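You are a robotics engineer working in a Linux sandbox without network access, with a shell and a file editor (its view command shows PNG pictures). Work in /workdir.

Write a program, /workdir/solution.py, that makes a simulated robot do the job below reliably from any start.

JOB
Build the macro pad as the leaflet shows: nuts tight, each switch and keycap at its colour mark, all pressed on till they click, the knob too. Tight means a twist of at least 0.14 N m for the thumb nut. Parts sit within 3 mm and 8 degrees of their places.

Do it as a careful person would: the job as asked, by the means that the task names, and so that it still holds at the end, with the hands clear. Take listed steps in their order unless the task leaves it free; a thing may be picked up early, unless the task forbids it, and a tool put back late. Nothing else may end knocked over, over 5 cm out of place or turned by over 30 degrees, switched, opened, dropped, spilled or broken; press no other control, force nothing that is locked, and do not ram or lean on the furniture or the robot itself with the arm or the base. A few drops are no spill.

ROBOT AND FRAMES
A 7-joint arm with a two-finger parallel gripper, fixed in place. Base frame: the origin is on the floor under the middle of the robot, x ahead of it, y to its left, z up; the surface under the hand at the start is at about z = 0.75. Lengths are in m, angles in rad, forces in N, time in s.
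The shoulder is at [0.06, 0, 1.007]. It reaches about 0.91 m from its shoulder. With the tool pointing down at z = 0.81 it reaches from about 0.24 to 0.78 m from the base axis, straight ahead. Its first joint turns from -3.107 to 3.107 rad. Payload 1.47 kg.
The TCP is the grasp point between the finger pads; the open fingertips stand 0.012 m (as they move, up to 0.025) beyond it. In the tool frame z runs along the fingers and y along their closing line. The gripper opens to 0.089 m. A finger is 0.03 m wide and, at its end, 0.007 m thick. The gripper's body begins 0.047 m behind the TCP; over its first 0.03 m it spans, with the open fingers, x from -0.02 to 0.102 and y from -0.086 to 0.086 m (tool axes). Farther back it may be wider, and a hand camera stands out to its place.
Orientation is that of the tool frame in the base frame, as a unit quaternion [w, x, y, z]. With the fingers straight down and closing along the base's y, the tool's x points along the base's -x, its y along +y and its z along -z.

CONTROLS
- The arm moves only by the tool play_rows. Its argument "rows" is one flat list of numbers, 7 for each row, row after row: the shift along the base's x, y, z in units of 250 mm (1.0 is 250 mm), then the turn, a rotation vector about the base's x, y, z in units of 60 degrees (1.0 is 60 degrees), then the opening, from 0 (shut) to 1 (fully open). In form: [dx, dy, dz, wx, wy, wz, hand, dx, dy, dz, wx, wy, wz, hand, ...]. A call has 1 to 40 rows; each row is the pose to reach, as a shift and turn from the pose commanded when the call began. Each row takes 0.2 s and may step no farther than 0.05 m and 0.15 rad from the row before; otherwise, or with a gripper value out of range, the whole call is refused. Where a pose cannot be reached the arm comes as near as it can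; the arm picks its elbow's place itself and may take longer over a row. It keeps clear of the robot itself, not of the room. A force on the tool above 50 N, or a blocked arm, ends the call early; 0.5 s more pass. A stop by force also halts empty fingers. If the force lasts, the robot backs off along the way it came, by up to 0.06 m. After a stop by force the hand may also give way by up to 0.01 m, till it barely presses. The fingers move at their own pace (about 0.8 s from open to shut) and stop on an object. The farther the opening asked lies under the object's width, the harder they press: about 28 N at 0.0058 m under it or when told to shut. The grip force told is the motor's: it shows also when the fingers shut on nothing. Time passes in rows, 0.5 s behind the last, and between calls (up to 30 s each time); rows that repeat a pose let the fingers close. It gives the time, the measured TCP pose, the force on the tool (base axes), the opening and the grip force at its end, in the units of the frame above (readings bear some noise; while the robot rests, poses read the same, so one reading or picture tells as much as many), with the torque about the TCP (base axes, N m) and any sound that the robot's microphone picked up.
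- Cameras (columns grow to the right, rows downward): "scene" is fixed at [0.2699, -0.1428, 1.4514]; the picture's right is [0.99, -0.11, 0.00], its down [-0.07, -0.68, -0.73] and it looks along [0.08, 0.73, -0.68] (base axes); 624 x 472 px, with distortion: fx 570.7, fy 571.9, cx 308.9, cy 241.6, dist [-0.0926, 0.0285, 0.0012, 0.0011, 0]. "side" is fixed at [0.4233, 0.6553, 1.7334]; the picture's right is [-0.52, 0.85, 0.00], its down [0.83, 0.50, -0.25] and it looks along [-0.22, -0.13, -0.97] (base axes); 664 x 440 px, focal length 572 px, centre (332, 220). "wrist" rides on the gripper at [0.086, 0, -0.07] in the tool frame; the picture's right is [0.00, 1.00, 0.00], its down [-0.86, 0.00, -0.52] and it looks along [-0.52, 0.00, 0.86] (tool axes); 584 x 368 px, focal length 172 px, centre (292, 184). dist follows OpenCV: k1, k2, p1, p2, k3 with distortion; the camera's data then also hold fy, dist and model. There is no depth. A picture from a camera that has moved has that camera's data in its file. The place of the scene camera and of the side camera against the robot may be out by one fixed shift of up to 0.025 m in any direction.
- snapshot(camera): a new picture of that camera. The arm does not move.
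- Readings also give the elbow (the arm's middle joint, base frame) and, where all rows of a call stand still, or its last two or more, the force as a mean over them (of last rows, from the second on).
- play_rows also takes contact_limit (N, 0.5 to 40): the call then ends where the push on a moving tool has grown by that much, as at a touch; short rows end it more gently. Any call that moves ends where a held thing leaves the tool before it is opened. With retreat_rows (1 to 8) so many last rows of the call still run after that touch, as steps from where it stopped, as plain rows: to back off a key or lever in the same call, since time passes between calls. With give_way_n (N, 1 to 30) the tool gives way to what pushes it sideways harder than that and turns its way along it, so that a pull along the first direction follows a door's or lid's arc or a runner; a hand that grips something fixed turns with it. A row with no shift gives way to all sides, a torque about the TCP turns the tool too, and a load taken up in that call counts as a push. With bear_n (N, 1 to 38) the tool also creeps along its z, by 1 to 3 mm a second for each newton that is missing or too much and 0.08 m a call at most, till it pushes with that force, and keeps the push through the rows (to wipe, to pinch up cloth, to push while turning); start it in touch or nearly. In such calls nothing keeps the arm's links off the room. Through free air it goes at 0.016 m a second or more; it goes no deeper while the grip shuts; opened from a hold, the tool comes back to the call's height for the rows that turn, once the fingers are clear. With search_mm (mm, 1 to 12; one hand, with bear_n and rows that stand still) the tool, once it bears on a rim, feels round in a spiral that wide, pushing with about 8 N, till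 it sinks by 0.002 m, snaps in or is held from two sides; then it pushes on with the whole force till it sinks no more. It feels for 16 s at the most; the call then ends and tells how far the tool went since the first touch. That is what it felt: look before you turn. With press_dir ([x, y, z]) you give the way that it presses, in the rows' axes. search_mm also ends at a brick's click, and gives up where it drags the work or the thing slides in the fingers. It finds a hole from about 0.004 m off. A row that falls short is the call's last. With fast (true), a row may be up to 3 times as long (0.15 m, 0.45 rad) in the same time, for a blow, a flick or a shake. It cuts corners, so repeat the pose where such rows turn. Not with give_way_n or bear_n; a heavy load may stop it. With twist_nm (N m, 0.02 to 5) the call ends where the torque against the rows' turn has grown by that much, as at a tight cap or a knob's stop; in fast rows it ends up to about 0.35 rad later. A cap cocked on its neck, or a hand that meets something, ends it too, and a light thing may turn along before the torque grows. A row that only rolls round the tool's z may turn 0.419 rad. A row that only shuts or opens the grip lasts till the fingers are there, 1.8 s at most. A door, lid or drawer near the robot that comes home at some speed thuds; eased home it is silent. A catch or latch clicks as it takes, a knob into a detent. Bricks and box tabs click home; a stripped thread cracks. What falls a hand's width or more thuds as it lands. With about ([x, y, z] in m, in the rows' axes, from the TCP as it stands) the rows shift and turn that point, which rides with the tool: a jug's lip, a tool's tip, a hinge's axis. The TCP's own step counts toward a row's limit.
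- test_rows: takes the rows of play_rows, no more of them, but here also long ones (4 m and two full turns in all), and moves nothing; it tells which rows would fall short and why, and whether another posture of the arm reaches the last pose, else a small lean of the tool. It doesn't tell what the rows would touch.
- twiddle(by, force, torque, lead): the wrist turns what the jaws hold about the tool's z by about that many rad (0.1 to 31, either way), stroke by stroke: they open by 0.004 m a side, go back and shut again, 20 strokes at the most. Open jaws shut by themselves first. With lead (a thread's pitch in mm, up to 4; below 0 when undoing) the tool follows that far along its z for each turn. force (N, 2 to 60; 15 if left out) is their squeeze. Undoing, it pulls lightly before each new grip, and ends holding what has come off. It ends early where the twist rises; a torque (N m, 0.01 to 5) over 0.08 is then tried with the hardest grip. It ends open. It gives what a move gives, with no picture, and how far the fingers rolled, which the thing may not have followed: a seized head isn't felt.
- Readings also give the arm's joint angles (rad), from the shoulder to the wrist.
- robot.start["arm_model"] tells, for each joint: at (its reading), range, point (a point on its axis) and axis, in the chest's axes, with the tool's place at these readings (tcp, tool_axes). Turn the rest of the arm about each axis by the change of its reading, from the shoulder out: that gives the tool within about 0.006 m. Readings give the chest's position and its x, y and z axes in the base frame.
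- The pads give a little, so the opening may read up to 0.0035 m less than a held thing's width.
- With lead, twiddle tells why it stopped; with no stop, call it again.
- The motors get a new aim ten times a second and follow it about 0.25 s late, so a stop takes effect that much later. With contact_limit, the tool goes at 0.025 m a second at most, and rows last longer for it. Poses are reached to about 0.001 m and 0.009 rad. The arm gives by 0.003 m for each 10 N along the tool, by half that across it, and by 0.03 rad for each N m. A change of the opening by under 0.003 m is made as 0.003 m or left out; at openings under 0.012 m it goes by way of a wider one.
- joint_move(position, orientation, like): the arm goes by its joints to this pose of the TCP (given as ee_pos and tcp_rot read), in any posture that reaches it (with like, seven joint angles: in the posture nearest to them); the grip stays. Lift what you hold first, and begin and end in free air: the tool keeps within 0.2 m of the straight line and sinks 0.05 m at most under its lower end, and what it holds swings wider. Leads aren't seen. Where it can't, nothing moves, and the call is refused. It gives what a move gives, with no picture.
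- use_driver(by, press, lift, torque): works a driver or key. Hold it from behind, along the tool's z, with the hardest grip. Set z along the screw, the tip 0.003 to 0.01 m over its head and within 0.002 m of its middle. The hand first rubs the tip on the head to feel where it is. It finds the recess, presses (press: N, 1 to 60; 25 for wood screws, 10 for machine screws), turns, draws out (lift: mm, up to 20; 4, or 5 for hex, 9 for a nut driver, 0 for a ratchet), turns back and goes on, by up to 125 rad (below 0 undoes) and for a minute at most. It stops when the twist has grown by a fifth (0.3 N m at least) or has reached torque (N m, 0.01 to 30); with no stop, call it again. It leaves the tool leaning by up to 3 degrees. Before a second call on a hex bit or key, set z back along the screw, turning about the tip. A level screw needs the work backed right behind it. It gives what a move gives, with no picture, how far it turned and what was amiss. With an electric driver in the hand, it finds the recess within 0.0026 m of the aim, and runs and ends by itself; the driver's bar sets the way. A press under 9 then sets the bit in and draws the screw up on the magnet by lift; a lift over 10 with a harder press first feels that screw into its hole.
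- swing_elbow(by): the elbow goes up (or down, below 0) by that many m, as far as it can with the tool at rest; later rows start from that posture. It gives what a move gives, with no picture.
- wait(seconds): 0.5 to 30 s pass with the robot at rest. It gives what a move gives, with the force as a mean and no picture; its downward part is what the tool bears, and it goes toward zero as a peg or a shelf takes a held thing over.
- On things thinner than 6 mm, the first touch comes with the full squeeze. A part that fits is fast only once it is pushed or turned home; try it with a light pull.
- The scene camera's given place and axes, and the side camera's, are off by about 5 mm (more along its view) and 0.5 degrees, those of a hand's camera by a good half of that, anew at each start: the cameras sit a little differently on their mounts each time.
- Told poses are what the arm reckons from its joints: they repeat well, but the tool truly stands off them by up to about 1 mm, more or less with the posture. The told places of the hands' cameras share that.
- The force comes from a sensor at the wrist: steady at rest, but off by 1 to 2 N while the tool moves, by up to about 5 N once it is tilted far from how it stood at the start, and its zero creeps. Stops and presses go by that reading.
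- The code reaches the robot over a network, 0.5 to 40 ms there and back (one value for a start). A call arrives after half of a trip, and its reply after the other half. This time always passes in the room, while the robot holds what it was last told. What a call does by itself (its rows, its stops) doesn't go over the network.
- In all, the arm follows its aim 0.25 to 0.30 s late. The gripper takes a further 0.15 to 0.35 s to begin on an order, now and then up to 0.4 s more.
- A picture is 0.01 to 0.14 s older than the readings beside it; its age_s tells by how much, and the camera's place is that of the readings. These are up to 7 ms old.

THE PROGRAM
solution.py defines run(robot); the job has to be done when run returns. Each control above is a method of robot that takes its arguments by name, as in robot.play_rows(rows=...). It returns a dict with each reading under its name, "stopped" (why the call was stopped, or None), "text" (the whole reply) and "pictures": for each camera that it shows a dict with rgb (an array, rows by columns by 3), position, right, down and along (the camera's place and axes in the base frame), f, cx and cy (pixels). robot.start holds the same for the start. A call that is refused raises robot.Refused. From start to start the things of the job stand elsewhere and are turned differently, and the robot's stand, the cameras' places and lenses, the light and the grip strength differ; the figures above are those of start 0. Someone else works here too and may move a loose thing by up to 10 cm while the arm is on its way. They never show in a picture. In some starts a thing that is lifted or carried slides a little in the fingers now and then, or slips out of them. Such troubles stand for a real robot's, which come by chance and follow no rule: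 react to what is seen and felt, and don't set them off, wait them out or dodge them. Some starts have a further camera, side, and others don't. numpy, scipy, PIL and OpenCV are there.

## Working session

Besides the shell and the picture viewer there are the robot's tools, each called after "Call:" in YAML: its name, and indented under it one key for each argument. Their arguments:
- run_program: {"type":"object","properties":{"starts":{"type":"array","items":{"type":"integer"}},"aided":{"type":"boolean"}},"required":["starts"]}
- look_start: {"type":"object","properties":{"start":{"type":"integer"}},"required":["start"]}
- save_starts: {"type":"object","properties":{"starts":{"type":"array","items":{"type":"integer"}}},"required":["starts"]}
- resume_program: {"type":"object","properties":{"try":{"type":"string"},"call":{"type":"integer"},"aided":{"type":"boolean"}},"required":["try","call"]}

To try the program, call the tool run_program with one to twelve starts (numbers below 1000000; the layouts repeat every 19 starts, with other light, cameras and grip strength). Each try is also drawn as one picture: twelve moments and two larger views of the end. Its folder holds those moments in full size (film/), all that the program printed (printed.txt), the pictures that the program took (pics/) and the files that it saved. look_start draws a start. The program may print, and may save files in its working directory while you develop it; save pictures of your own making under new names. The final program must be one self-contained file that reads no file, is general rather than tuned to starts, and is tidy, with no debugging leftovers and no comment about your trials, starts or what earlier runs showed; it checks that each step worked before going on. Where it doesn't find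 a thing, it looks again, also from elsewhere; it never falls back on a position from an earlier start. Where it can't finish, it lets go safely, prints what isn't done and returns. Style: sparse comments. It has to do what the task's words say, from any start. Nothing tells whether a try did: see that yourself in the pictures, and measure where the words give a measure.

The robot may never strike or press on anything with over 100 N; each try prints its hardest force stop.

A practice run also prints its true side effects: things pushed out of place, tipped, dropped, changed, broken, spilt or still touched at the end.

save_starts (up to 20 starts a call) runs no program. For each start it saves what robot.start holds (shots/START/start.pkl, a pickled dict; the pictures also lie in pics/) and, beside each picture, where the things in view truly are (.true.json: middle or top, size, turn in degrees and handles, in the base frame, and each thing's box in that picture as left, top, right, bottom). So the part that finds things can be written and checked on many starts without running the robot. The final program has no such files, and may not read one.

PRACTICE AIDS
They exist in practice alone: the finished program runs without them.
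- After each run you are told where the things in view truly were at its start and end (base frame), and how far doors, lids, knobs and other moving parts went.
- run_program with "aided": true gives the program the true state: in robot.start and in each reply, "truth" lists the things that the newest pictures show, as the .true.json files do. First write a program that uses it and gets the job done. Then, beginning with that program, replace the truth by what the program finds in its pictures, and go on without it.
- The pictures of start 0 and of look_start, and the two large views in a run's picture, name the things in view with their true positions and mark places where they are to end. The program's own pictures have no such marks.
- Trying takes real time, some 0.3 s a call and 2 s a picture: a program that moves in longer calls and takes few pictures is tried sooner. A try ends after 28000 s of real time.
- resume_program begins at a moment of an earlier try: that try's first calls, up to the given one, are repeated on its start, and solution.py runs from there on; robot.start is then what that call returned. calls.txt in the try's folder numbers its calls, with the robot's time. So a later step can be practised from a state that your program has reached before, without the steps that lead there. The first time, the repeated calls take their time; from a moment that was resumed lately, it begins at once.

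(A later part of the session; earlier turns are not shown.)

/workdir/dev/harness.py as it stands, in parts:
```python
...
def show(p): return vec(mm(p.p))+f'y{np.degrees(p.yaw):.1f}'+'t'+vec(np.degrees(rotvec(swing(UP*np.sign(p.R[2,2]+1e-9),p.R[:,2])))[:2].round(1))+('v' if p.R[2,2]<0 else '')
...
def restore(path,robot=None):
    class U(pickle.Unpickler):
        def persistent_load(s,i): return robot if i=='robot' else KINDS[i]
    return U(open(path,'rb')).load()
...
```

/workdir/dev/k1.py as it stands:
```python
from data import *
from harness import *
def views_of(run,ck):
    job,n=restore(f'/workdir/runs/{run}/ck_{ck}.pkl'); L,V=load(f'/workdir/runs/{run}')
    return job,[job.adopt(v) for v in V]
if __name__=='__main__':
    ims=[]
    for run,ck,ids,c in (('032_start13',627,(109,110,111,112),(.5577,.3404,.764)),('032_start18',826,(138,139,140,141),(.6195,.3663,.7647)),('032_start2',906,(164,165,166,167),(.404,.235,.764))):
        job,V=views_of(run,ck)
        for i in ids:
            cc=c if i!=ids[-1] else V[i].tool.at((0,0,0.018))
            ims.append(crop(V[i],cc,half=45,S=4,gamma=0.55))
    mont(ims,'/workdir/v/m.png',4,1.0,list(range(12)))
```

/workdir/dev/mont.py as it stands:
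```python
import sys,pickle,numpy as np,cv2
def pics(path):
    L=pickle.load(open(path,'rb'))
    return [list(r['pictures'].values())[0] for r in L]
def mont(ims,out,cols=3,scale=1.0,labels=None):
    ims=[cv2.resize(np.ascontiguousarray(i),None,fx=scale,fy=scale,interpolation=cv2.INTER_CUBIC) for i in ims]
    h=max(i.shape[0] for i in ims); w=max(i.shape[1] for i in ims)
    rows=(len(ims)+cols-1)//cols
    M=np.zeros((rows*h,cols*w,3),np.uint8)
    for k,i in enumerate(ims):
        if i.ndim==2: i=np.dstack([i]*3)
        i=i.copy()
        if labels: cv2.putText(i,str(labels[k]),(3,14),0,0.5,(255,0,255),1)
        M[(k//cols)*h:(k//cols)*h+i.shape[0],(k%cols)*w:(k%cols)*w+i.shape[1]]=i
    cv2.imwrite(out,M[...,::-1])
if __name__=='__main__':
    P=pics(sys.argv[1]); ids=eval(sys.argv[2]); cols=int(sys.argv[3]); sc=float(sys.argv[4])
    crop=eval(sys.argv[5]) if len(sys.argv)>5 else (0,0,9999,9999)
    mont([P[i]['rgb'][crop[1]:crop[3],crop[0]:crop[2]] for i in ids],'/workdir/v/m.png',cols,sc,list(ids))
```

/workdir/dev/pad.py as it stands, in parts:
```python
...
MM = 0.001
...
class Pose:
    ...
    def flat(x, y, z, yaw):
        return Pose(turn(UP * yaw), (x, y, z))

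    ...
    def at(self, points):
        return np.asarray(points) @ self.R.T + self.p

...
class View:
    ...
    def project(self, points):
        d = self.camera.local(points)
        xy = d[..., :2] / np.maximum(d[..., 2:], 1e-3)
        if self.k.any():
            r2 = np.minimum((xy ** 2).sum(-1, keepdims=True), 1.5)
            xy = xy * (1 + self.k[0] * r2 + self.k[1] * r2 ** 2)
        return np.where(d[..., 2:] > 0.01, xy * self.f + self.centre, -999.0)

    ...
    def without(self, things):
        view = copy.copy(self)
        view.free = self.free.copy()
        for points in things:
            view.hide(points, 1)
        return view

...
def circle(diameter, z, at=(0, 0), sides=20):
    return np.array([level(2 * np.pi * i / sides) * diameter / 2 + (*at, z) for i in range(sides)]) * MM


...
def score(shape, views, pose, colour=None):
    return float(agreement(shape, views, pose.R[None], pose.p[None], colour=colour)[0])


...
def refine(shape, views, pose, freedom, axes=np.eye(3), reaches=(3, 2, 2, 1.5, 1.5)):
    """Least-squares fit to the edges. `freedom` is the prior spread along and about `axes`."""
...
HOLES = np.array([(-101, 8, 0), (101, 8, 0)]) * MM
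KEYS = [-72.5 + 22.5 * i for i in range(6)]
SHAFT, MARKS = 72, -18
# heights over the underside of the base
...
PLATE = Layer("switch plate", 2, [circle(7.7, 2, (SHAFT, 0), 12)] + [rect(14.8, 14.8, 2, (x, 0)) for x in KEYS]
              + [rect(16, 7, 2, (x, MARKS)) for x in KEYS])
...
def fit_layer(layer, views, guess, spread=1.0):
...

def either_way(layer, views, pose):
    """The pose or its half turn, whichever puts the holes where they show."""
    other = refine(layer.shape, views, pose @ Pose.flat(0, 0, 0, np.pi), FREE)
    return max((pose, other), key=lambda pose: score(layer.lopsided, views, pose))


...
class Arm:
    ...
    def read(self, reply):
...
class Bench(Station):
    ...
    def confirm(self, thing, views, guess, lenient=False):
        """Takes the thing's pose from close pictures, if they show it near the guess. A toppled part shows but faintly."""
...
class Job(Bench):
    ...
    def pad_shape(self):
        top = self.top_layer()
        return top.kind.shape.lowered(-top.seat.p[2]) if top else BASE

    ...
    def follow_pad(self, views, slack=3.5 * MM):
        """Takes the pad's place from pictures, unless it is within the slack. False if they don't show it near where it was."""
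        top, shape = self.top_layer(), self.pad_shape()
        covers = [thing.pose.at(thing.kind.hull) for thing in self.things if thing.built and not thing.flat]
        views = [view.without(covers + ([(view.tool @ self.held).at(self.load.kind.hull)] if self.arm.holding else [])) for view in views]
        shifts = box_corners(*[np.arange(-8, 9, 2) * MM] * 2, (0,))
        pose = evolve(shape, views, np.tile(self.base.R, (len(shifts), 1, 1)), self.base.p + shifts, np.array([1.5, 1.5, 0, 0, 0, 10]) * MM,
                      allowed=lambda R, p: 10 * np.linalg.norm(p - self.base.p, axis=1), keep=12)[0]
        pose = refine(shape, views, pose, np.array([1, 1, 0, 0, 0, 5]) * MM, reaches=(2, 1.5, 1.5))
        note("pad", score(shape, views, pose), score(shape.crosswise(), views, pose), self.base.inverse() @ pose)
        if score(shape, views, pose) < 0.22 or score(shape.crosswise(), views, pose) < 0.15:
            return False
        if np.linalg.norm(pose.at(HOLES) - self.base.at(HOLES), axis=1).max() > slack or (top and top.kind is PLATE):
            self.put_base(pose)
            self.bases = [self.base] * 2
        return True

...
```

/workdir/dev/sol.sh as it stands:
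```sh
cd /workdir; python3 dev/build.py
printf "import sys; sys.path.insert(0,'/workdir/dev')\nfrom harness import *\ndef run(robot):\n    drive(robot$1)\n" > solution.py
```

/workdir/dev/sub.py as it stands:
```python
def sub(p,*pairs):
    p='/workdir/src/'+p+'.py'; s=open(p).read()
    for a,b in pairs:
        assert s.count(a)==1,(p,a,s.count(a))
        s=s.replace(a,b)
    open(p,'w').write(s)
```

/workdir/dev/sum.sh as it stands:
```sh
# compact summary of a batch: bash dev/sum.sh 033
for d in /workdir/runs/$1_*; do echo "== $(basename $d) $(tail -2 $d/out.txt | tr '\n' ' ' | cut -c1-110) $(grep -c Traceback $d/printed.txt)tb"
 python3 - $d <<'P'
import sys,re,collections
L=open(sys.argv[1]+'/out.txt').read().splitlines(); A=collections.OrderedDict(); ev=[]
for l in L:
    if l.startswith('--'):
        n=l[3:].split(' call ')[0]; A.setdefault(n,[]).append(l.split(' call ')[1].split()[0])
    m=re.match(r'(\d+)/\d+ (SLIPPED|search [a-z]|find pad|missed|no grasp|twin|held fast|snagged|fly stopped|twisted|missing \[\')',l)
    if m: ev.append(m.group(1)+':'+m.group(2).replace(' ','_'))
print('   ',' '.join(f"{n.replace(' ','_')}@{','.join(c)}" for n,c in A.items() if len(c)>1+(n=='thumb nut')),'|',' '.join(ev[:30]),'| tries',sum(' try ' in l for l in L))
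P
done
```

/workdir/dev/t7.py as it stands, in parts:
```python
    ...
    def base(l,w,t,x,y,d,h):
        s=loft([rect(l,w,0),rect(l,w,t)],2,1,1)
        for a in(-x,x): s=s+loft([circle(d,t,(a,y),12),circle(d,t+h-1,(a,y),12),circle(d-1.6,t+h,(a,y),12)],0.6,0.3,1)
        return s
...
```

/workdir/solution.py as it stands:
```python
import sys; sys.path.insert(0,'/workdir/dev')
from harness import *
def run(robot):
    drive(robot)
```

Call:
run_program:
  starts: [210,211,212,213,214,215]

```text
start 210: the program ran to its end; ended at 1608 s after 1089 calls; force stops 0; side effects: none; picture: runs/054_start210/film.png
truly, at the start (base frame, m): circuit board middle [0.253, 0.667, 0.773], turned 143.0 degrees; spacer frame middle [0.225, 0.579, 0.766], turned -45.0 degrees; switch plate middle [0.21, 0.674, 0.764], turned 134.0 degrees; thumb nut middle [0.649, 0.398, 0.761], turned -45.0 degrees; thumb nut middle [0.66, 0.31, 0.761], turned -51.0 degrees; red key switch middle [0.525, 0.418, 0.764], turned -123.0 degrees; orange key switch middle [0.374, 0.561, 0.764], turned 92.0 degrees; yellow key switch middle [0.583, 0.336, 0.764], turned -45.0 degrees; green key switch middle [0.425, 0.477, 0.764], turned 47.0 degrees; blue key switch middle [0.548, 0.325, 0.764], turned 151.0 degrees; purple key switch middle [0.477, 0.442, 0.764], turned -45.0 degrees; red keycap middle [0.385, 0.455, 0.761], turned -152.0 degrees; orange keycap middle [0.474, 0.287, 0.761], turned 3.0 degrees; yellow keycap middle [0.438, 0.407, 0.761], turned 30.0 degrees; green keycap middle [0.534, 0.287, 0.761], turned -45.0 degrees; blue keycap middle [0.334, 0.434, 0.761], turned -17.0 degrees
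truly, at the end (base frame, m): circuit board middle [0.531, 0.517, 0.779], turned -45.0 degrees; spacer frame middle [0.531, 0.517, 0.774], turned -45.0 degrees; switch plate middle [0.53, 0.518, 0.776], turned -45.0 degrees; thumb nut middle [0.608, 0.452, 0.783], turned 25.0 degrees; thumb nut middle [0.465, 0.594, 0.783], turned 33.0 degrees; red key switch middle [0.479, 0.569, 0.78], turned 45.0 degrees; orange key switch middle [0.495, 0.553, 0.78], turned 135.0 degrees; yellow key switch middle [0.511, 0.537, 0.78], turned -45.0 degrees; green key switch middle [0.527, 0.521, 0.78], turned 45.0 degrees; blue key switch middle [0.543, 0.505, 0.78], turned -45.0 degrees; purple key switch middle [0.559, 0.489, 0.78], turned -45.0 degrees; red keycap middle [0.479, 0.569, 0.79], turned -134.0 degrees; orange keycap middle [0.495, 0.553, 0.79], turned 45.0 degrees; yellow keycap middle [0.511, 0.537, 0.79], turned 45.0 degrees; green keycap middle [0.527, 0.521, 0.79], turned 135.0 degrees; blue keycap middle [0.543, 0.505, 0.79], turned 135.0 degrees

start 211: the program ran to its end; ended at 1122 s after 722 calls; force stops 0; side effects: none; picture: runs/054_start211/film.png
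truly, at the start (base frame, m): circuit board middle [0.185, 0.764, 0.77], turned 7.0 degrees; spacer frame middle [0.13, 0.563, 0.763], turned -45.0 degrees; switch plate middle [0.145, 0.64, 0.765], turned -45.0 degrees; thumb nut middle [0.527, 0.449, 0.76], turned 148.0 degrees; thumb nut middle [0.484, 0.325, 0.761], turned -116.0 degrees; red key switch middle [0.371, 0.407, 0.764], turned -45.0 degrees; orange key switch middle [0.265, 0.466, 0.764], turned 137.0 degrees; yellow key switch middle [0.442, 0.336, 0.764], turned -45.0 degrees; green key switch middle [0.3, 0.477, 0.764], turned -45.0 degrees; blue key switch middle [0.406, 0.371, 0.764], turned -45.0 degrees; purple key switch middle [0.322, 0.421, 0.764], turned 83.0 degrees; red keycap middle [0.247, 0.384, 0.761], turned -64.0 degrees; orange keycap middle [0.299, 0.299, 0.761], turned 161.0 degrees; yellow keycap middle [0.286, 0.393, 0.761], turned -45.0 degrees; green keycap middle [0.377, 0.311, 0.761], turned 172.0 degrees; blue keycap middle [0.151, 0.437, 0.759], turned 174.0 degrees
truly, at the end (base frame, m): circuit board middle [0.389, 0.514, 0.779], turned -46.0 degrees; spacer frame middle [0.388, 0.514, 0.774], turned -46.0 degrees; switch plate middle [0.388, 0.515, 0.776], turned -46.0 degrees; thumb nut middle [0.323, 0.593, 0.783], turned -149.0 degrees; thumb nut middle [0.464, 0.448, 0.783], turned -120.0 degrees; red key switch middle [0.338, 0.566, 0.78], turned -46.0 degrees; orange key switch middle [0.353, 0.55, 0.78], turned 134.0 degrees; yellow key switch middle [0.369, 0.534, 0.78], turned -46.0 degrees; green key switch middle [0.385, 0.518, 0.78], turned -46.0 degrees; blue key switch middle [0.401, 0.502, 0.78], turned 44.0 degrees; purple key switch middle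 [0.416, 0.486, 0.78], turned -135.0 degrees; red keycap middle [0.338, 0.566, 0.79], turned 44.0 degrees; orange keycap middle [0.353, 0.55, 0.79], turned 134.0 degrees; yellow keycap middle [0.369, 0.534, 0.79], turned -46.0 degrees; green keycap middle [0.385, 0.518, 0.79], turned -46.0 degrees; blue keycap middle [0.401, 0.502, 0.79], turned 134.0 degrees

start 212: the program ran to its end; ended at 1215 s after 748 calls; force stops 0; side effects: none; picture: runs/054_start212/film.png
truly, at the start (base frame, m): circuit board middle [0.027, 0.651, 0.775], turned -66.0 degrees; spacer frame middle [0.013, 0.508, 0.766], turned -45.0 degrees; switch plate middle [0.074, 0.569, 0.765], turned -45.0 degrees; thumb nut middle [0.455, 0.282, 0.761], turned -144.0 degrees; thumb nut middle [0.501, 0.272, 0.761], turned -132.0 degrees; red key switch middle [0.294, 0.354, 0.764], turned -12.0 degrees; orange key switch middle [0.21, 0.448, 0.764], turned 80.0 degrees; yellow key switch middle [0.392, 0.304, 0.764], turned 142.0 degrees; green key switch middle [0.23, 0.407, 0.764], turned -45.0 degrees; blue key switch middle [0.318, 0.325, 0.764], turned 80.0 degrees; purple key switch middle [0.229, 0.351, 0.764], turned -29.0 degrees; red keycap middle [0.18, 0.357, 0.761], turned -45.0 degrees; orange keycap middle [0.286, 0.251, 0.761], turned -45.0 degrees; yellow keycap middle [0.161, 0.292, 0.76], turned -136.0 degrees; green keycap middle [0.299, 0.168, 0.761], turned -44.0 degrees; blue keycap middle [0.097, 0.348, 0.759], turned -94.0 degrees
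truly, at the end (base frame, m): circuit board middle [0.317, 0.445, 0.779], turned -45.0 degrees; spacer frame middle [0.317, 0.445, 0.774], turned -45.0 degrees; switch plate middle [0.317, 0.445, 0.776], turned -45.0 degrees; thumb nut middle [0.252, 0.522, 0.783], turned -158.0 degrees; thumb nut middle [0.394, 0.379, 0.783], turned -50.0 degrees; red key switch middle [0.266, 0.496, 0.78], turned 135.0 degrees; orange key switch middle [0.282, 0.48, 0.78], turned 45.0 degrees; yellow key switch middle [0.298, 0.464, 0.78], turned 135.0 degrees; green key switch middle [0.314, 0.448, 0.78], turned -45.0 degrees; blue key switch middle [0.33, 0.432, 0.78], turned -135.0 degrees; purple key switch middle [0.346, 0.416, 0.78], turned -45.0 degrees; red keycap middle [0.266, 0.496, 0.79], turned 135.0 degrees; orange keycap middle [0.282, 0.48, 0.79], turned -45.0 degrees; yellow keycap middle [0.298, 0.464, 0.79], turned -135.0 degrees; green keycap middle [0.314, 0.448, 0.79], turned -45.0 degrees; blue keycap middle [0.33, 0.432, 0.79], turned 135.0 degrees

start 213: the program ran to its end; ended at 1144 s after 721 calls; force stops 0; side effects: none; picture: runs/054_start213/film.png
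truly, at the start (base frame, m): circuit board middle [0.255, 0.619, 0.773], turned 131.0 degrees; spacer frame middle [0.235, 0.455, 0.764], turned 135.0 degrees; switch plate middle [0.215, 0.569, 0.765], turned -45.0 degrees; thumb nut middle [0.564, 0.328, 0.761], turned 115.0 degrees; thumb nut middle [0.635, 0.346, 0.76], turned -157.0 degrees; red key switch middle [0.442, 0.336, 0.764], turned -45.0 degrees; orange key switch middle [0.351, 0.481, 0.764], turned 32.0 degrees; yellow key switch middle [0.513, 0.265, 0.764], turned -45.0 degrees; green key switch middle [0.385, 0.403, 0.764], turned 44.0 degrees; blue key switch middle [0.512, 0.31, 0.764], turned 132.0 degrees; purple key switch middle [0.438, 0.398, 0.764], turned -114.0 degrees; red keycap middle [0.345, 0.385, 0.761], turned -66.0 degrees; orange keycap middle [0.428, 0.251, 0.761], turned -45.0 degrees; yellow keycap middle [0.329, 0.265, 0.76], turned -86.0 degrees; green keycap middle [0.451, 0.205, 0.761], turned -148.0 degrees; blue keycap middle [0.279, 0.343, 0.761], turned 139.0 degrees
truly, at the end (base frame, m): circuit board middle [0.459, 0.445, 0.779], turned -44.0 degrees; spacer frame middle [0.458, 0.445, 0.774], turned -45.0 degrees; switch plate middle [0.458, 0.446, 0.776], turned -45.0 degrees; thumb nut middle [0.536, 0.38, 0.783], turned -176.0 degrees; thumb nut middle [0.392, 0.522, 0.783], turned -77.0 degrees; red key switch middle [0.407, 0.497, 0.78], turned -45.0 degrees; orange key switch middle [0.423, 0.481, 0.78], turned 135.0 degrees; yellow key switch middle [0.439, 0.465, 0.78], turned 135.0 degrees; green key switch middle [0.455, 0.449, 0.78], turned -135.0 degrees; blue key switch middle [0.471, 0.433, 0.78], turned 135.0 degrees; purple key switch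 middle [0.487, 0.418, 0.78], turned -45.0 degrees; red keycap middle [0.407, 0.497, 0.79], turned -45.0 degrees; orange keycap middle [0.423, 0.481, 0.79], turned -45.0 degrees; yellow keycap middle [0.439, 0.465, 0.79], turned -44.0 degrees; green keycap middle [0.455, 0.449, 0.79], turned -135.0 degrees; blue keycap middle [0.471, 0.433, 0.79], turned 136.0 degrees

start 214: the program ran to its end; ended at 1307 s after 831 calls; force stops 0; side effects: none; picture: runs/054_start214/film.png
truly, at the start (base frame, m): circuit board middle [0.328, 0.604, 0.775], turned -63.0 degrees; spacer frame middle [0.258, 0.514, 0.766], turned 134.0 degrees; switch plate middle [0.286, 0.569, 0.765], turned -45.0 degrees; thumb nut middle [0.649, 0.327, 0.761], turned -45.0 degrees; thumb nut middle [0.696, 0.303, 0.761], turned -157.0 degrees; red key switch middle [0.513, 0.336, 0.764], turned -45.0 degrees; orange key switch middle [0.405, 0.415, 0.764], turned -36.0 degrees; yellow key switch middle [0.568, 0.226, 0.764], turned 116.0 degrees; green key switch middle [0.442, 0.407, 0.764], turned -45.0 degrees; blue key switch middle [0.548, 0.301, 0.764], turned -45.0 degrees; purple key switch middle [0.518, 0.384, 0.764], turned -58.0 degrees; red keycap middle [0.364, 0.298, 0.759], turned -145.0 degrees; orange keycap middle [0.438, 0.225, 0.759], turned -60.0 degrees; yellow keycap middle [0.428, 0.322, 0.761], turned -45.0 degrees; green keycap middle [0.481, 0.208, 0.761], turned -12.0 degrees; blue keycap middle [0.331, 0.336, 0.76], turned -159.0 degrees
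truly, at the end (base frame, m): circuit board middle [0.53, 0.444, 0.779], turned -46.0 degrees; spacer frame middle [0.53, 0.444, 0.774], turned -46.0 degrees; switch plate middle [0.529, 0.445, 0.776], turned -46.0 degrees; thumb nut middle [0.606, 0.378, 0.783], turned 19.0 degrees; thumb nut middle [0.464, 0.522, 0.783], turned -84.0 degrees; red key switch middle [0.479, 0.496, 0.78], turned 135.0 degrees; orange key switch middle [0.495, 0.48, 0.78], turned 134.0 degrees; yellow key switch middle [0.51, 0.464, 0.78], turned -46.0 degrees; green key switch middle [0.526, 0.448, 0.78], turned -45.0 degrees; blue key switch middle [0.542, 0.432, 0.78], turned 134.0 degrees; purple key switch middle [0.558, 0.416, 0.78], turned -46.0 degrees; red keycap middle [0.479, 0.496, 0.79], turned -136.0 degrees; orange keycap middle [0.495, 0.48, 0.79], turned -46.0 degrees; yellow keycap middle [0.51, 0.464, 0.79], turned -46.0 degrees; green keycap middle [0.526, 0.448, 0.79], turned 135.0 degrees; blue keycap middle [0.542, 0.432, 0.79], turned -136.0 degrees

start 215: the program ran to its end; ended at 1108 s after 685 calls; force stops 0; side effects: none; picture: runs/054_start215/film.png
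truly, at the start (base frame, m): circuit board middle [0.274, 0.586, 0.775], turned -40.0 degrees; spacer frame middle [0.213, 0.459, 0.766], turned 141.0 degrees; switch plate middle [0.251, 0.534, 0.765], turned -45.0 degrees; thumb nut middle [0.651, 0.301, 0.761], turned 12.0 degrees; thumb nut middle [0.656, 0.249, 0.761], turned -45.0 degrees; red key switch middle [0.52, 0.314, 0.764], turned -13.0 degrees; orange key switch middle [0.349, 0.419, 0.764], turned -131.0 degrees; yellow key switch middle [0.548, 0.23, 0.764], turned -45.0 degrees; green key switch middle [0.406, 0.371, 0.764], turned -45.0 degrees; blue key switch middle [0.513, 0.265, 0.764], turned -45.0 degrees; purple key switch middle [0.453, 0.32, 0.764], turned 78.0 degrees; red keycap middle [0.396, 0.327, 0.761], turned 141.0 degrees; orange keycap middle [0.455, 0.183, 0.761], turned -50.0 degrees; yellow keycap middle [0.357, 0.255, 0.761], turned -128.0 degrees; green keycap middle [0.457, 0.128, 0.759], turned -107.0 degrees; blue keycap middle [0.368, 0.362, 0.761], turned -26.0 degrees
truly, at the end (base frame, m): circuit board middle [0.493, 0.406, 0.779], turned -46.0 degrees; spacer frame middle [0.493, 0.406, 0.774], turned -45.0 degrees; switch plate middle [0.493, 0.406, 0.776], turned -45.0 degrees; thumb nut middle [0.569, 0.339, 0.783], turned 74.0 degrees; thumb nut middle [0.428, 0.484, 0.783], turned 31.0 degrees; red key switch middle [0.443, 0.458, 0.78], turned 45.0 degrees; orange key switch middle [0.458, 0.442, 0.78], turned -45.0 degrees; yellow key switch middle [0.474, 0.426, 0.78], turned 134.0 degrees; green key switch middle [0.49, 0.41, 0.78], turned -45.0 degrees; blue key switch middle [0.506, 0.394, 0.78], turned 135.0 degrees; purple key switch middle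 [0.521, 0.377, 0.78], turned -135.0 degrees; red keycap middle [0.443, 0.458, 0.79], turned 134.0 degrees; orange keycap middle [0.458, 0.442, 0.79], turned 134.0 degrees; yellow keycap middle [0.474, 0.426, 0.79], turned -135.0 degrees; green keycap middle [0.49, 0.41, 0.79], turned -46.0 degrees; blue keycap middle [0.506, 0.394, 0.79], turned 135.0 degrees
```

```bash
cd /workdir; bash dev/sum.sh 054
```

```text
== 054_start210 ALL DONE end 1089 1333s  0tb
    switch_plate@91,126,143,237,325,409,416 orange_switch@692,702 green_keycap@928,941,964,986 | 27:missing_[' 112:search_s 126:SLIPPED 130:search_s 143:SLIPPED 701:missed 941:SLIPPED 945:search_g 964:twisted 986:twisted | tries 39
== 054_start211 ALL DONE end 722 921s  0tb
    circuit_board@36,54 thumb_nut@143,224,244 orange_keycap@536,555 blue_keycap@624,643 | 244:twisted 363:search_o 514:twisted 670:twisted | tries 3
== 054_start212 ALL DONE end 748 1029s  0tb
    circuit_board@36,47 red_keycap@469,483,506,528 yellow_keycap@575,594 blue_keycap@641,660 purple_keycap@683,702 | 47:SLIPPED 483:SLIPPED 487:search_r 506:twisted 528:twisted 598:twisted | tries 3
== 054_start213 ALL DONE end 721 940s  0tb
    circuit_board@36,54 spacer@84,94 switch_plate@125,154 thumb_nut@158,267,286 yellow_keycap@582,601 | 93:missed 400:search_o | tries 3
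== 054_start214 ALL DONE end 831 1083s  0tb
    circuit_board@36,48 spacer@76,90,99,111 switch_plate@148,166,179 purple_switch@564,583 red_keycap@611,631 orange_keycap@654,673 blue_keycap@738,757 | 48:SLIPPED 90:SLIPPED 98:missed 110:missed 166:SLIPPED 179:SLIPPED 320:find_pad | tries 3
== 054_start215 ALL DONE end 685 972s  0tb
    red_switch@311,329 green_keycap@574,593 | 241:find_pad 554:twisted | tries 3
```

```bash
cd /workdir; grep -v "  #" runs/054_start210/out.txt | cut -c1-150 | sed -n '/switch plate call 91/,/thumb nut call/p' | grep -v "^.* try " | head -70;  grep -v "  #" runs/054_start210/out.txt | cut -c1-150 | grep " try " | head -20
```

```text
-- switch plate call 91 129s
112/42 search switch plate [209 675.2 762]y133.9t[9.4 -9.8]
116/44 confirm switch plate 0.72 [209.1 675.4 762.5]y133.9t[9.5 -10.3]
116/44 grasp True 2.64 0.35 54.0m 64.0m [52.4 0 25.9]y-180.0t[-0 16]v
120/45 hover 0.73 [0.5 0.6 0.2]y-0.1t[0 0]
121/45 touched [-0.7 0.3 -2.5]mm 3.3m
123/45 gripped 54.1m [0.2 0.1 0] -0.6m
126/45 SLIPPED [326.6 635.2 760.5]y-170.8t[9.6 1.5]
-- switch plate call 126 165s
130/47 confirm switch plate 0.16 [316.4 639.3 758.6]y-175.3t[-13.6 3.9]
130/47 search switch plate [271.5 642.4 760.7]y177.6t[-0.6 2.1]
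134/49 confirm switch plate 0.72 [271.8 642.5 760.5]y177.7t[-0.2 2.1]
134/49 grasp True 0.0m 1.00 54.0m 64.0m [0 0 18.8]y180.0t[0 0]v
137/50 hover 0.72 [-0 0.3 0]y-0.0t[-0 -0]
138/50 touched [0.3 1.1 -1.9]mm 2.5m
140/50 gripped 54.1m [0.3 1.2 1.7] -1.6m
143/50 SLIPPED [429.3 511.7 776.2]y-79.0t[-0.4 -0.3]
-- switch plate call 143 187s
147/52 confirm switch plate 0.54 [421.6 500.9 772.2]y-85.0t[1.2 -17.3]
147/52 grasp True 0.0m 1.00 54.0m 64.0m [-0 0 18.8]y180.0t[0 0]v
150/53 hover 0.49 [-0 -0.5 0.1]y-0.0t[-0 -0]
151/53 touched [0.6 -0.5 -3.1]mm 3.2m
153/53 gripped 54.1m [0.4 0.1 0] -1.3m
158/54 pad 0.90 0.91 [1.2 -0.3 0]y-0.1t[0 0]
162/55 in hand 0.60 [-1.3 0.6 3.4]y-0.2t[-0.9 1.7]
178/56 in hand 0.58 [-0.3 -0.1 0.3]y0.1t[0.3 -0.3]
194/57 in hand 0.59 [0.5 0.2 -0.4]y-0.1t[0.5 -0.5]
210/58 in hand 0.59 [0.2 0 0]y0.2t[1.1 -0.4]
227/59 in hand 0.58 [-0.2 0 -0.1]y0.0t[-1.4 -0.1]
227/59 set down [286.4 568.4 778.4]y135.4t[-0.6 -0]v
-- switch plate call 237 263s
241/63 confirm switch plate 0.54 [287.8 568.2 762.7]y-44.9t[-1.7 -1.6]
241/63 grasp True 0.0m 1.00 54.0m 64.0m [0 0 18.8]y180.0t[0 0]v
244/64 hover 0.51 [-0.2 -0.3 0]y0.0t[0 -0]
246/64 gripped 54.1m [0.8 0.4 0] 0.0m
251/65 pad 0.91 0.92 [1.3 -0.2 0]y-0.1t[0 0]
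254/66 in hand 0.57 [-0.3 0.5 0.5]y-0.2t[0.5 -0.3]
270/67 in hand 0.61 [0.3 0 -0.3]y0.0t[0 -0.1]
282/68 in hand 0.61 [-0 -0.1 0.1]y0.0t[-0.3 -0.2]
298/69 in hand 0.60 [-0.3 0.4 -0.3]y0.0t[0.9 -0.1]
315/70 in hand 0.57 [0.3 -0.3 0.2]y0.0t[-0.6 -0.3]
315/70 set down [269.4 585.2 778.7]y135.2t[1.2 0.4]v
-- switch plate call 325 325s
329/74 confirm switch plate 0.53 [269.8 585.7 764.4]y-44.9t[-0.1 0.4]
329/74 grasp True 0.0m 1.00 54.0m 64.0m [0 0 18.8]y180.0t[0 0]v
332/75 hover 0.52 [-0.4 0.2 -0]y0.0t[-0 -0]
334/75 gripped 54.1m [0.6 -0.2 0.6] -0.0m
339/76 pad 0.90 0.91 [1.3 -0 0]y-0.1t[0 0]
342/77 in hand 0.57 [0.1 0.7 0.4]y-0.1t[0.2 0]
358/78 in hand 0.60 [-0.6 -0.1 0.2]y-0.0t[0.3 -0.5]
370/79 in hand 0.61 [0.4 -0 -0.3]y0.0t[-0.2 -0.3]
386/80 in hand 0.60 [-0.1 -0.1 0]y0.0t[0.6 -0.2]
399/81 in hand 0.58 [-0.1 -0.1 0.2]y0.0t[-0.9 -0.5]
399/81 set down [287.3 567.8 778.5]y135.1t[0.9 1.1]v
-- switch plate call 409 391s
413/85 confirm switch plate 0.54 [290.9 573.1 762.4]y-45.4t[-1.5 -1.8]
413/85 grasp True 0.0m 1.00 54.0m 64.0m [0 0 18.8]y180.0t[0 0]v
416/86 hover 69.5m [2 -0.5 -0.1]y-0.7t[-0 -0]
-- switch plate call 416 395s
421/88 confirm switch plate 0.67 [284.2 560.8 762]y-46.2t[-2.5 -1.3]
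421/88 grasp True 0.0m 1.00 54.0m 64.0m [0 0 18.8]y180.0t[0 -0]v
424/89 hover 0.67 [-0.1 0.2 0]y0.0t[0 -0]
425/89 touched [0 0.5 -3.1]mm 3.5m
427/89 gripped 54.1m [1.2 0.2 0.2] -1.4m
432/90 pad 0.90 0.90 [1.3 0.2 0]y-0.1t[0 0]
436/91 in hand 0.73 [0.2 0.6 0.5]y-0.1t[-0.3 0.1]
439/92 in hand 0.72 [-0.1 -0.2 0.1]y-0.0t[0 0]
446/94 confirm switch plate 0.67 [530.4 516.9 775.8]y-44.9t[0.6 -0.5]
446/94 BUILT switch plate
-- thumb nut call 446 419s
56/21 try [0 0 0]mm [0.2 -0.1 -11.3]y0.0t[0.1 -0] [-0.2 0.6 -0.6] False
83/29 try [0 0 0]mm [-0.2 0.1 -8.8]y0.0t[0.1 -0.1] [-0.2 0.5 -0.5] False
166/55 try [0 0 0]mm [-0 0.9 -1]y0.3t[-0.2 -0.5] [0.5 0.2 0.2] True
171/55 try [-0.2 -0.3 0.2]mm [-0.4 0.6 -0.9]y-0.2t[-0.1 -0.2] [0.5 0.3 0.5] True
176/55 try [-0 -0.4 0.6]mm [0.1 0.3 -1.1]y-0.3t[0.3 -0.3] [0.5 0 0.5] True
182/56 try [-0.2 -0.5 0.2]mm [0.4 -0.5 -1.1]y-0.2t[0.4 -0.1] [0.7 0.2 0.3] True
187/56 try [-1 -0.4 0.7]mm [-0.8 0.1 -1.4]y0.3t[-0.2 -0.1] [0.5 0.3 0.4] True
192/56 try [1 0.4 -0.5]mm [0.8 0.5 -1.4]y0.2t[-0.2 -0.1] [0.5 0 0.7] True
198/57 try [-0.8 -0.7 0.2]mm [-0.4 -0.9 -0.8]y0.2t[0.1 0.2] [0.4 0.1 -0.2] True
203/57 try [-1.6 -0.4 -1.1]mm [-1.8 0.5 -1]y-0.3t[0 -0.2] [0.7 0.2 -0.2] True
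208/57 try [-1.4 -0.5 0.1]mm [-1.1 -0.6 -1.2]y0.3t[-0.4 -0.1] [0.5 0.2 0.3] True
214/58 try [1.6 -0.1 -1.1]mm [1.7 0.4 -1]y-0.6t[0.2 -0.6] [0.6 0 0.4] True
219/58 try [1.5 -0.5 1.1]mm [1.7 -0.6 -0.4]y-0.1t[-0.1 -0.1] [0.3 0.2 0.4] True
224/58 try [0.1 -0.4 1.1]mm [0.6 -0.1 -0.9]y0.0t[0.3 -0.3] [0.1 0.3 0.9] True
258/66 try [0 0 0]mm [0 0.4 -1]y-0.3t[-0.5 -0.4] [0.5 0.4 0.4] True
263/66 try [-0.2 -0.3 0.2]mm [0.3 -0.2 -0.7]y-0.3t[-0.4 -0.3] [0.7 0.6 0.1] True
268/66 try [-0.8 -0.1 -0.1]mm [-0.6 -0.1 -0.9]y-0.3t[-0.2 -0.3] [0.5 0.2 0] True
272/67 try [-0.7 -0.1 2.4]mm [-0.9 0.4 -0.3]y0.2t[0 0.1] [0.5 0.3 0] True
277/67 try [0.7 -0 1.2]mm [0.6 -0.4 -0.9]y0.2t[-0.2 -0.4] [0.6 0.2 0.3] True
280/67 try [0.9 0.7 0.2]mm [0.8 0.9 -0.4]y0.3t[0 0.1] [0.6 0.8 0] True
```

```bash
cd /workdir/dev; cat > z9.py <<'E'
from k1 import *
job,V=views_of('054_start210',237)
ims=[]
for i in (47,50,61,83,85,86):
    ims.append(np.clip(V[i].rgb*1.3,0,255).astype(np.uint8))
mont(ims,'/workdir/v/m.png',2,1.0,[47,50,61,83,85,86])
E
python3 z9.py
```

```text
(no output)
```

View /workdir/v/m.png

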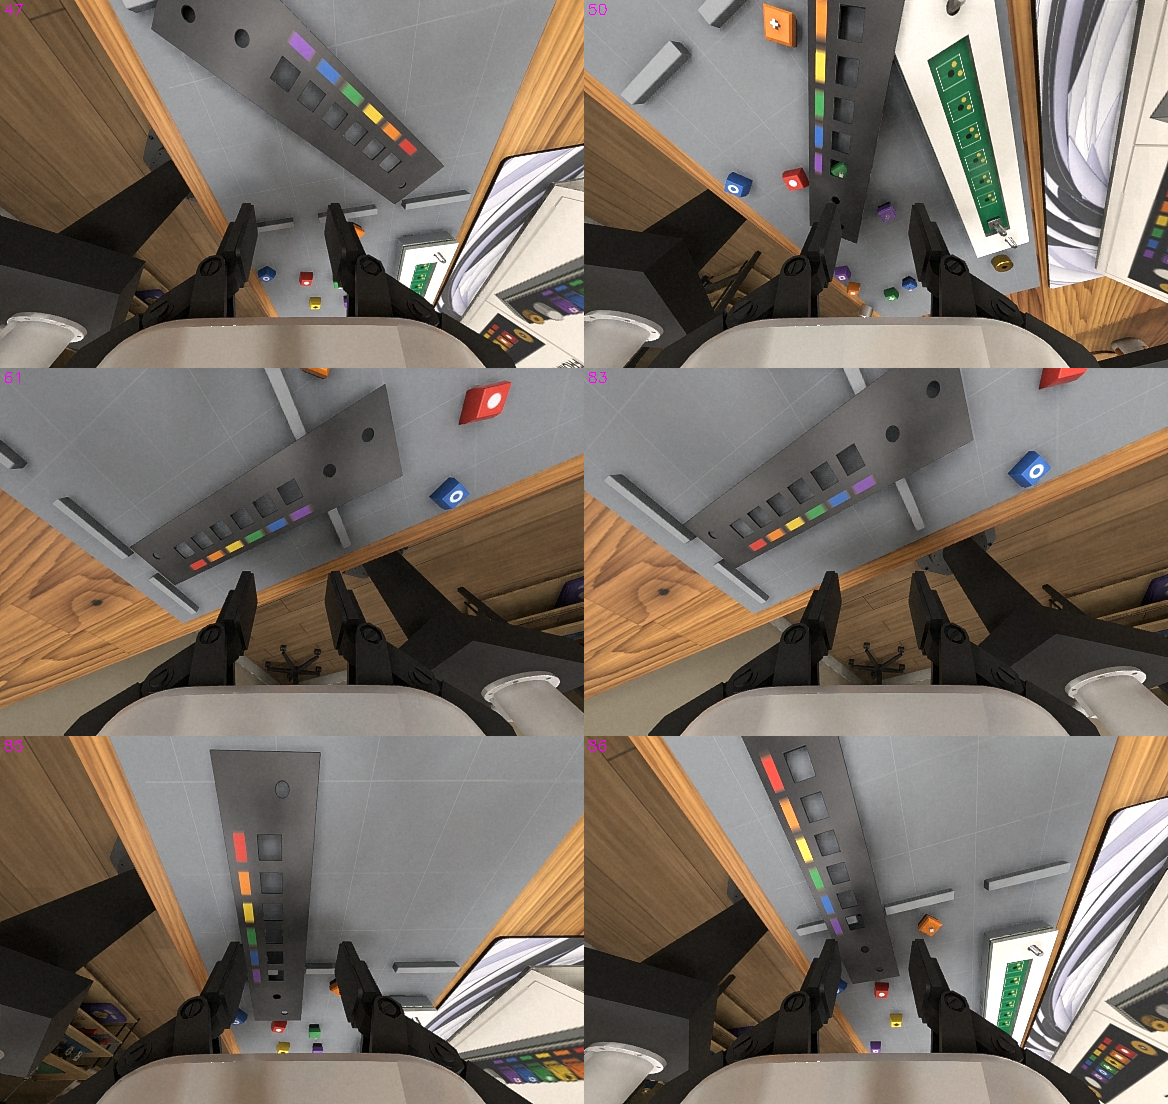

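```bash
cd /workdir/dev; grep -n "def " vw.py data.py mont.py | head -20; cat > z9.py <<'E'
from k1 import *
job,V=views_of('054_start210',237)
ims=[]
def ov(v,pose):
    im=np.ascontiguousarray(np.clip(v.rgb*1.3,0,255).astype(np.uint8))
    for u in v.project(pose.at(PLATE.shape.points)): cv2.circle(im,tuple(int(round(x)) for x in u),1,(0,255,255),-1)
    return im
for ck,ids in ((143,(50,51)),(237,(61,62)),(409,(83,84))):
    job,_=restore(f'/workdir/runs/054_start210/ck_{ck}.pkl'); t=job.things[2]; vs=[V[i] for i in ids]
    g=t.pose; job.confirm(t,vs,g); print(show(g),show(t.pose),score(PLATE.shape,vs,t.pose),score(PLATE.details,vs,t.pose))
    for d in (-22.5,22.5):
        p=fit_layer(PLATE,vs,t.pose@Pose.flat(d*MM,0,0,0)); print('  ',d,show(p),score(PLATE.shape,vs,p),score(PLATE.details,vs,p))
    ims+=[ov(v,t.pose) for v in vs]
mont(ims,'/workdir/v/m.png',2,1.0,list(range(6)))
E
python3 z9.py
```

```text
vw.py:5:def load(path,dt=(0,0,0),dr=(0,0,0)):
vw.py:14:def proj(v,X):
vw.py:16:def ortho(v,o,ex,ey,xr,yr,res,grid=True):
data.py:6:def truth(i): return json.load(open(f'/workdir/shots/{i%19}/pics/000_side.true.json'))['things']
data.py:7:def load(path):
data.py:13:def survey(i):
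data.py:18:def gain_of(V,mat):
data.py:21:def ready(i):
data.py:28:def closeups():
data.py:33:def crop(v,c,half=35,S=5,shapes=(),gamma=1.0):
mont.py:2:def pics(path):
mont.py:5:def mont(ims,out,cols=3,scale=1.0,labels=None):
[429.3 511.7 776.2]y-79.0t[-0.4 -0.3] [421.6 500.9 772.2]y-85.0t[1.2 -17.3] 0.5408560571735155 0.5274079186559099
   -22.5 [419.5 523.3 771.4]y-85.1t[1.5 -17] 0.7027609117109445 0.6733094992323206
   22.5 [423.4 478.5 771.8]y-85.2t[1.5 -17] 0.4769431549040747 0.43630540786141025
[287.5 568.3 763.4]y-45.1t[-0.2 0.1] [287.8 568.2 762.7]y-44.9t[-1.7 -1.6] 0.5369201050244304 0.5342856780051843
   -22.5 [271.7 584.2 761.5]y-44.9t[-1.9 -1.4] 0.681329909350196 0.667590583035759
   22.5 [303.7 552.3 763.6]y-44.9t[-1.4 -1.6] 0.4654402434404171 0.4351683998792676
[287.4 569.1 765.7]y-44.8t[0.1 -0.2] [290.9 573.1 762.4]y-45.4t[-1.5 -1.8] 0.5387264095759876 0.5506996331186618
   -22.5 [275 589.2 761.2]y-45.3t[-1.4 -1.9] 0.6969987165348293 0.717477580938939
   22.5 [306.7 557.2 763.3]y-45.4t[-1.4 -2] 0.4802877767485923 0.4641301961562405
```

View /workdir/v/m.png

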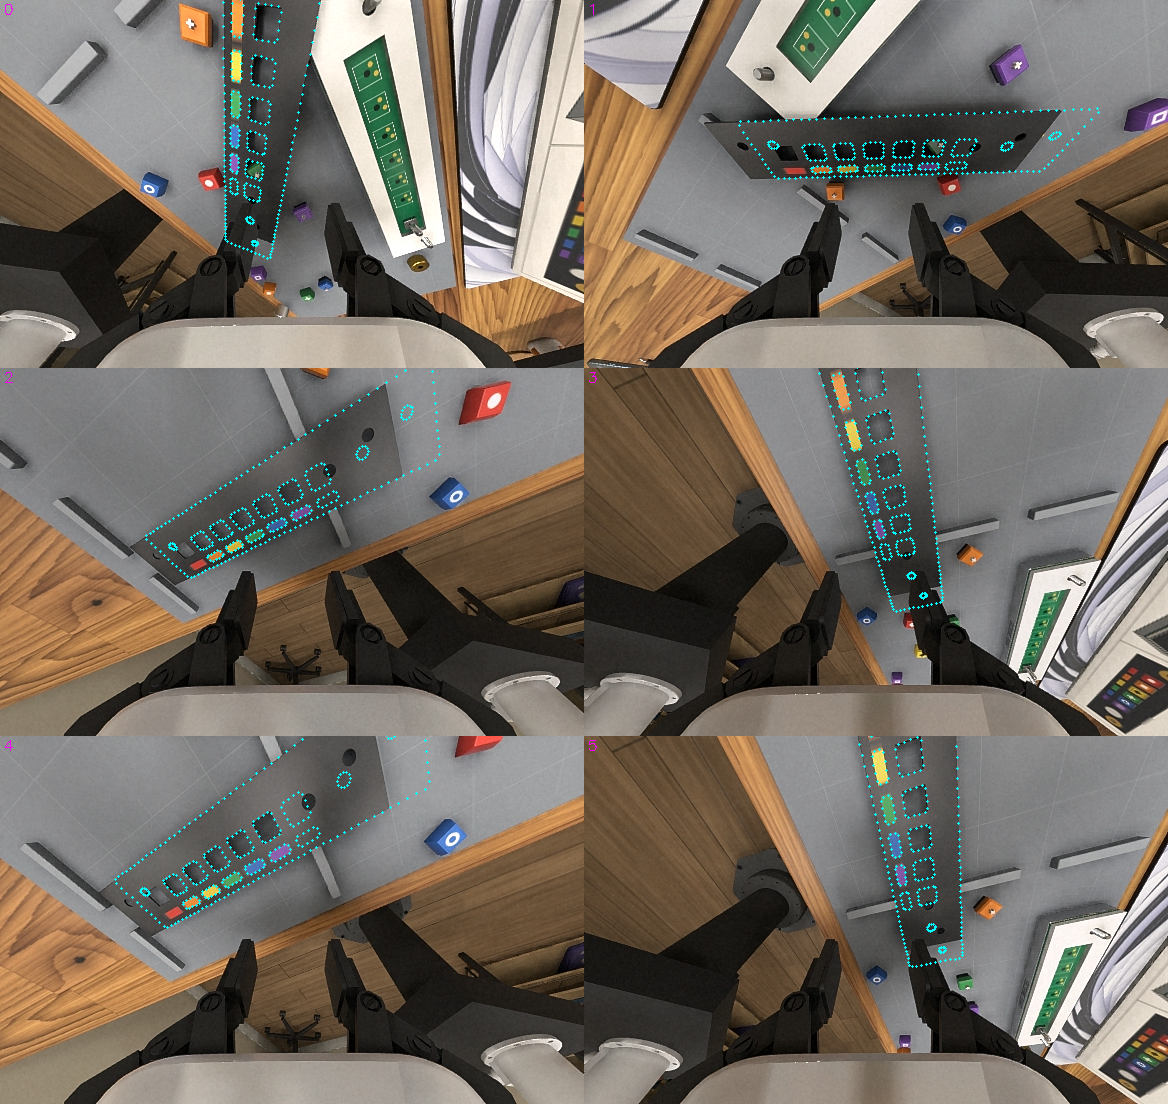

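```bash
cd /workdir; cat > /tmp/e3.py <<'E'
import sys; sys.path.insert(0,'/workdir/dev')
from sub import sub
sub('e_parts',
('''KEYS = [-72.5 + 22.5 * i for i in range(6)]
''','''PITCH = 22.5
KEYS = [-72.5 + PITCH * i for i in range(6)]
'''),
('''def either_way(layer, views, pose):
    """The pose or its half turn, whichever puts the holes where they show."""
    other = refine(layer.shape, views, pose @ Pose.flat(0, 0, 0, np.pi), FREE)
    return max((pose, other), key=lambda pose: score(layer.lopsided, views, pose))
''','''def in_step(shape, views, pose, freedom, **options):
    """Refines a pose. The keys' openings repeat, so it may be whole keys out."""
    fits = {keys: refine(shape, views, pose @ Pose.flat(keys * PITCH * MM, 0, 0, 0), freedom, **options) for keys in range(-2, 3)}
    return fits[max(fits, key=lambda keys: score(shape, views, fits[keys]) - 0.03 * abs(keys))]


def either_way(layer, views, pose):
    """The pose or its half turn, whichever puts the holes where they show."""
    ways = [in_step(layer.shape, views, pose @ Pose.flat(0, 0, 0, yaw), FREE) for yaw in (0, np.pi)]
    return max(ways, key=lambda way: score(layer.lopsided, views, way))
'''))
sub('i_job',
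('''        pose = refine(shape, views, pose, np.array([1, 1, 0, 0, 0, 5]) * MM, reaches=(2, 1.5, 1.5))''','''        pose = in_step(shape, views, pose, np.array([1, 1, 0, 0, 0, 5]) * MM, reaches=(2, 1.5, 1.5))'''))
E
python3 /tmp/e3.py; bash dev/sol.sh ""; cd dev; cat > z10.py <<'E'
from k1 import *
import re
for run in sys.argv[1:]:
    L=open(f'/workdir/runs/{run}/out.txt').read().splitlines(); V=None; out=[]
    for l in L:
        if l.startswith('--'): ck=int(l.split(' call ')[1].split()[0]); name=l[3:].split(' call')[0]; continue
        m=re.match(r'(\d+)/(\d+) pad ([\d.]+m?) ([\d.]+m?) \[([-\d. ]+)\]y(\S+)t',l)
        if not m or m.group(1)=='36' or 'ck' not in dir(): continue
        job,_=restore(f'/workdir/runs/{run}/ck_{ck}.pkl')
        if V is None: _,V=views_of(run,ck)
        v=V[int(m.group(2))-1]; shape=job.pad_shape()
        covers=[t.pose.at(t.kind.hull) for t in job.things if t.built and not t.flat]
        vs=[v.without(covers)]
        p=job.base@Pose.flat(*np.array(m.group(5).split(),float)[:2]/1000,0,np.radians(float(m.group(6))))
        s=[score(shape,vs,refine(shape,vs,p@Pose.flat(k*PITCH*MM,0,0,0),np.array([1,1,0,0,0,5])*MM,reaches=(2,1.5,1.5))) for k in range(-2,3)]
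        out.append(f"{name[:1]}{name.split()[-1][:2]}:{s[2]:.2f}/{max(s[:2]+s[3:])-s[2]:+.2f}")
        v.cache={}
    print(run,' '.join(out),flush=True); del ck
E
timeout 500 python3 z10.py 054_start210 054_start211 054_start212 054_start214 054_start215
```

```text
054_start210 cbo:0.49/-0.12 ssp:0.75/-0.02 spl:0.90/-0.11 spl:0.91/-0.11 spl:0.90/-0.11 spl:0.90/-0.11 tnu:0.60/-0.03 tnu:0.66/-0.12 tnu:0.28/+0.02 tnu:0.69/-0.06 rsw:0.69/-0.26 osw:0.71/-0.09 osw:0.69/-0.08 ysw:0.73/-0.06 gsw:0.74/-0.06 bsw:0.74/-0.01 psw:0.77/-0.04 rke:0.59/-0.22 oke:0.79/-0.33 yke:0.79/-0.15 gke:0.75/-0.05 bke:0.81/-0.05 pke:0.78/-0.01 kkn:0.78/-0.02
054_start211 cbo:0.63/+0.01 ssp:0.49/-0.12 spl:0.91/-0.11 tnu:0.57/-0.01 tnu:0.67/-0.13 tnu:0.63/-0.22 tnu:0.58/-0.11 rsw:0.73/-0.29 osw:0.74/-0.09 ysw:0.77/-0.09 gsw:0.73/-0.04 bsw:0.76/-0.07 psw:0.75/-0.01 rke:0.65/-0.26 oke:0.78/-0.30 yke:0.79/-0.11 gke:0.82/-0.09 bke:0.81/-0.08 pke:0.79/-0.01 kkn:0.80/-0.05
054_start212 cbo:0.53/-0.17 ssp:0.80/-0.04 spl:0.92/-0.14 tnu:0.60/-0.01 tnu:0.63/-0.15 tnu:0.63/-0.19 tnu:0.69/-0.07 rsw:0.75/-0.30 osw:0.77/-0.10 ysw:0.76/-0.08 gsw:0.76/-0.08 bsw:0.78/-0.07 psw:0.75/-0.01 rke:0.69/-0.29 oke:0.83/-0.33 yke:0.82/-0.10 gke:0.82/-0.09 bke:0.83/-0.07 pke:0.81/-0.03 kkn:0.79/-0.03
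054_start214 cbo:0.55/-0.18 ssp:0.83/-0.22 spl:0.91/-0.12 tnu:0.61/-0.02 tnu:0.62/-0.14 tnu:0.19/+0.06 tnu:0.18/+0.06 tnu:0.61/-0.03 rsw:0.74/-0.28 osw:0.74/-0.08 ysw:0.75/-0.07 gsw:0.76/-0.09 bsw:0.76/-0.07 psw:0.74/-0.01 rke:0.63/-0.25 oke:0.76/-0.27 yke:0.78/-0.09 gke:0.80/-0.10 bke:0.82/-0.09 pke:0.77/-0.00 kkn:0.76/-0.04
054_start215 cbo:0.50/-0.12 ssp:0.76/-0.02 spl:0.91/-0.11 tnu:0.70/-0.02 tnu:0.66/-0.07 tnu:0.22/+0.01 tnu:0.21/+0.02 tnu:0.63/-0.07 rsw:0.74/-0.30 osw:0.73/-0.07 ysw:0.74/-0.06 gsw:0.73/-0.04 bsw:0.77/-0.04 psw:0.75/+0.00 rke:0.67/-0.28 oke:0.78/-0.26 yke:0.79/-0.08 gke:0.78/-0.06 bke:0.81/-0.02 pke:0.80/-0.03 kkn:0.78/-0.05
```

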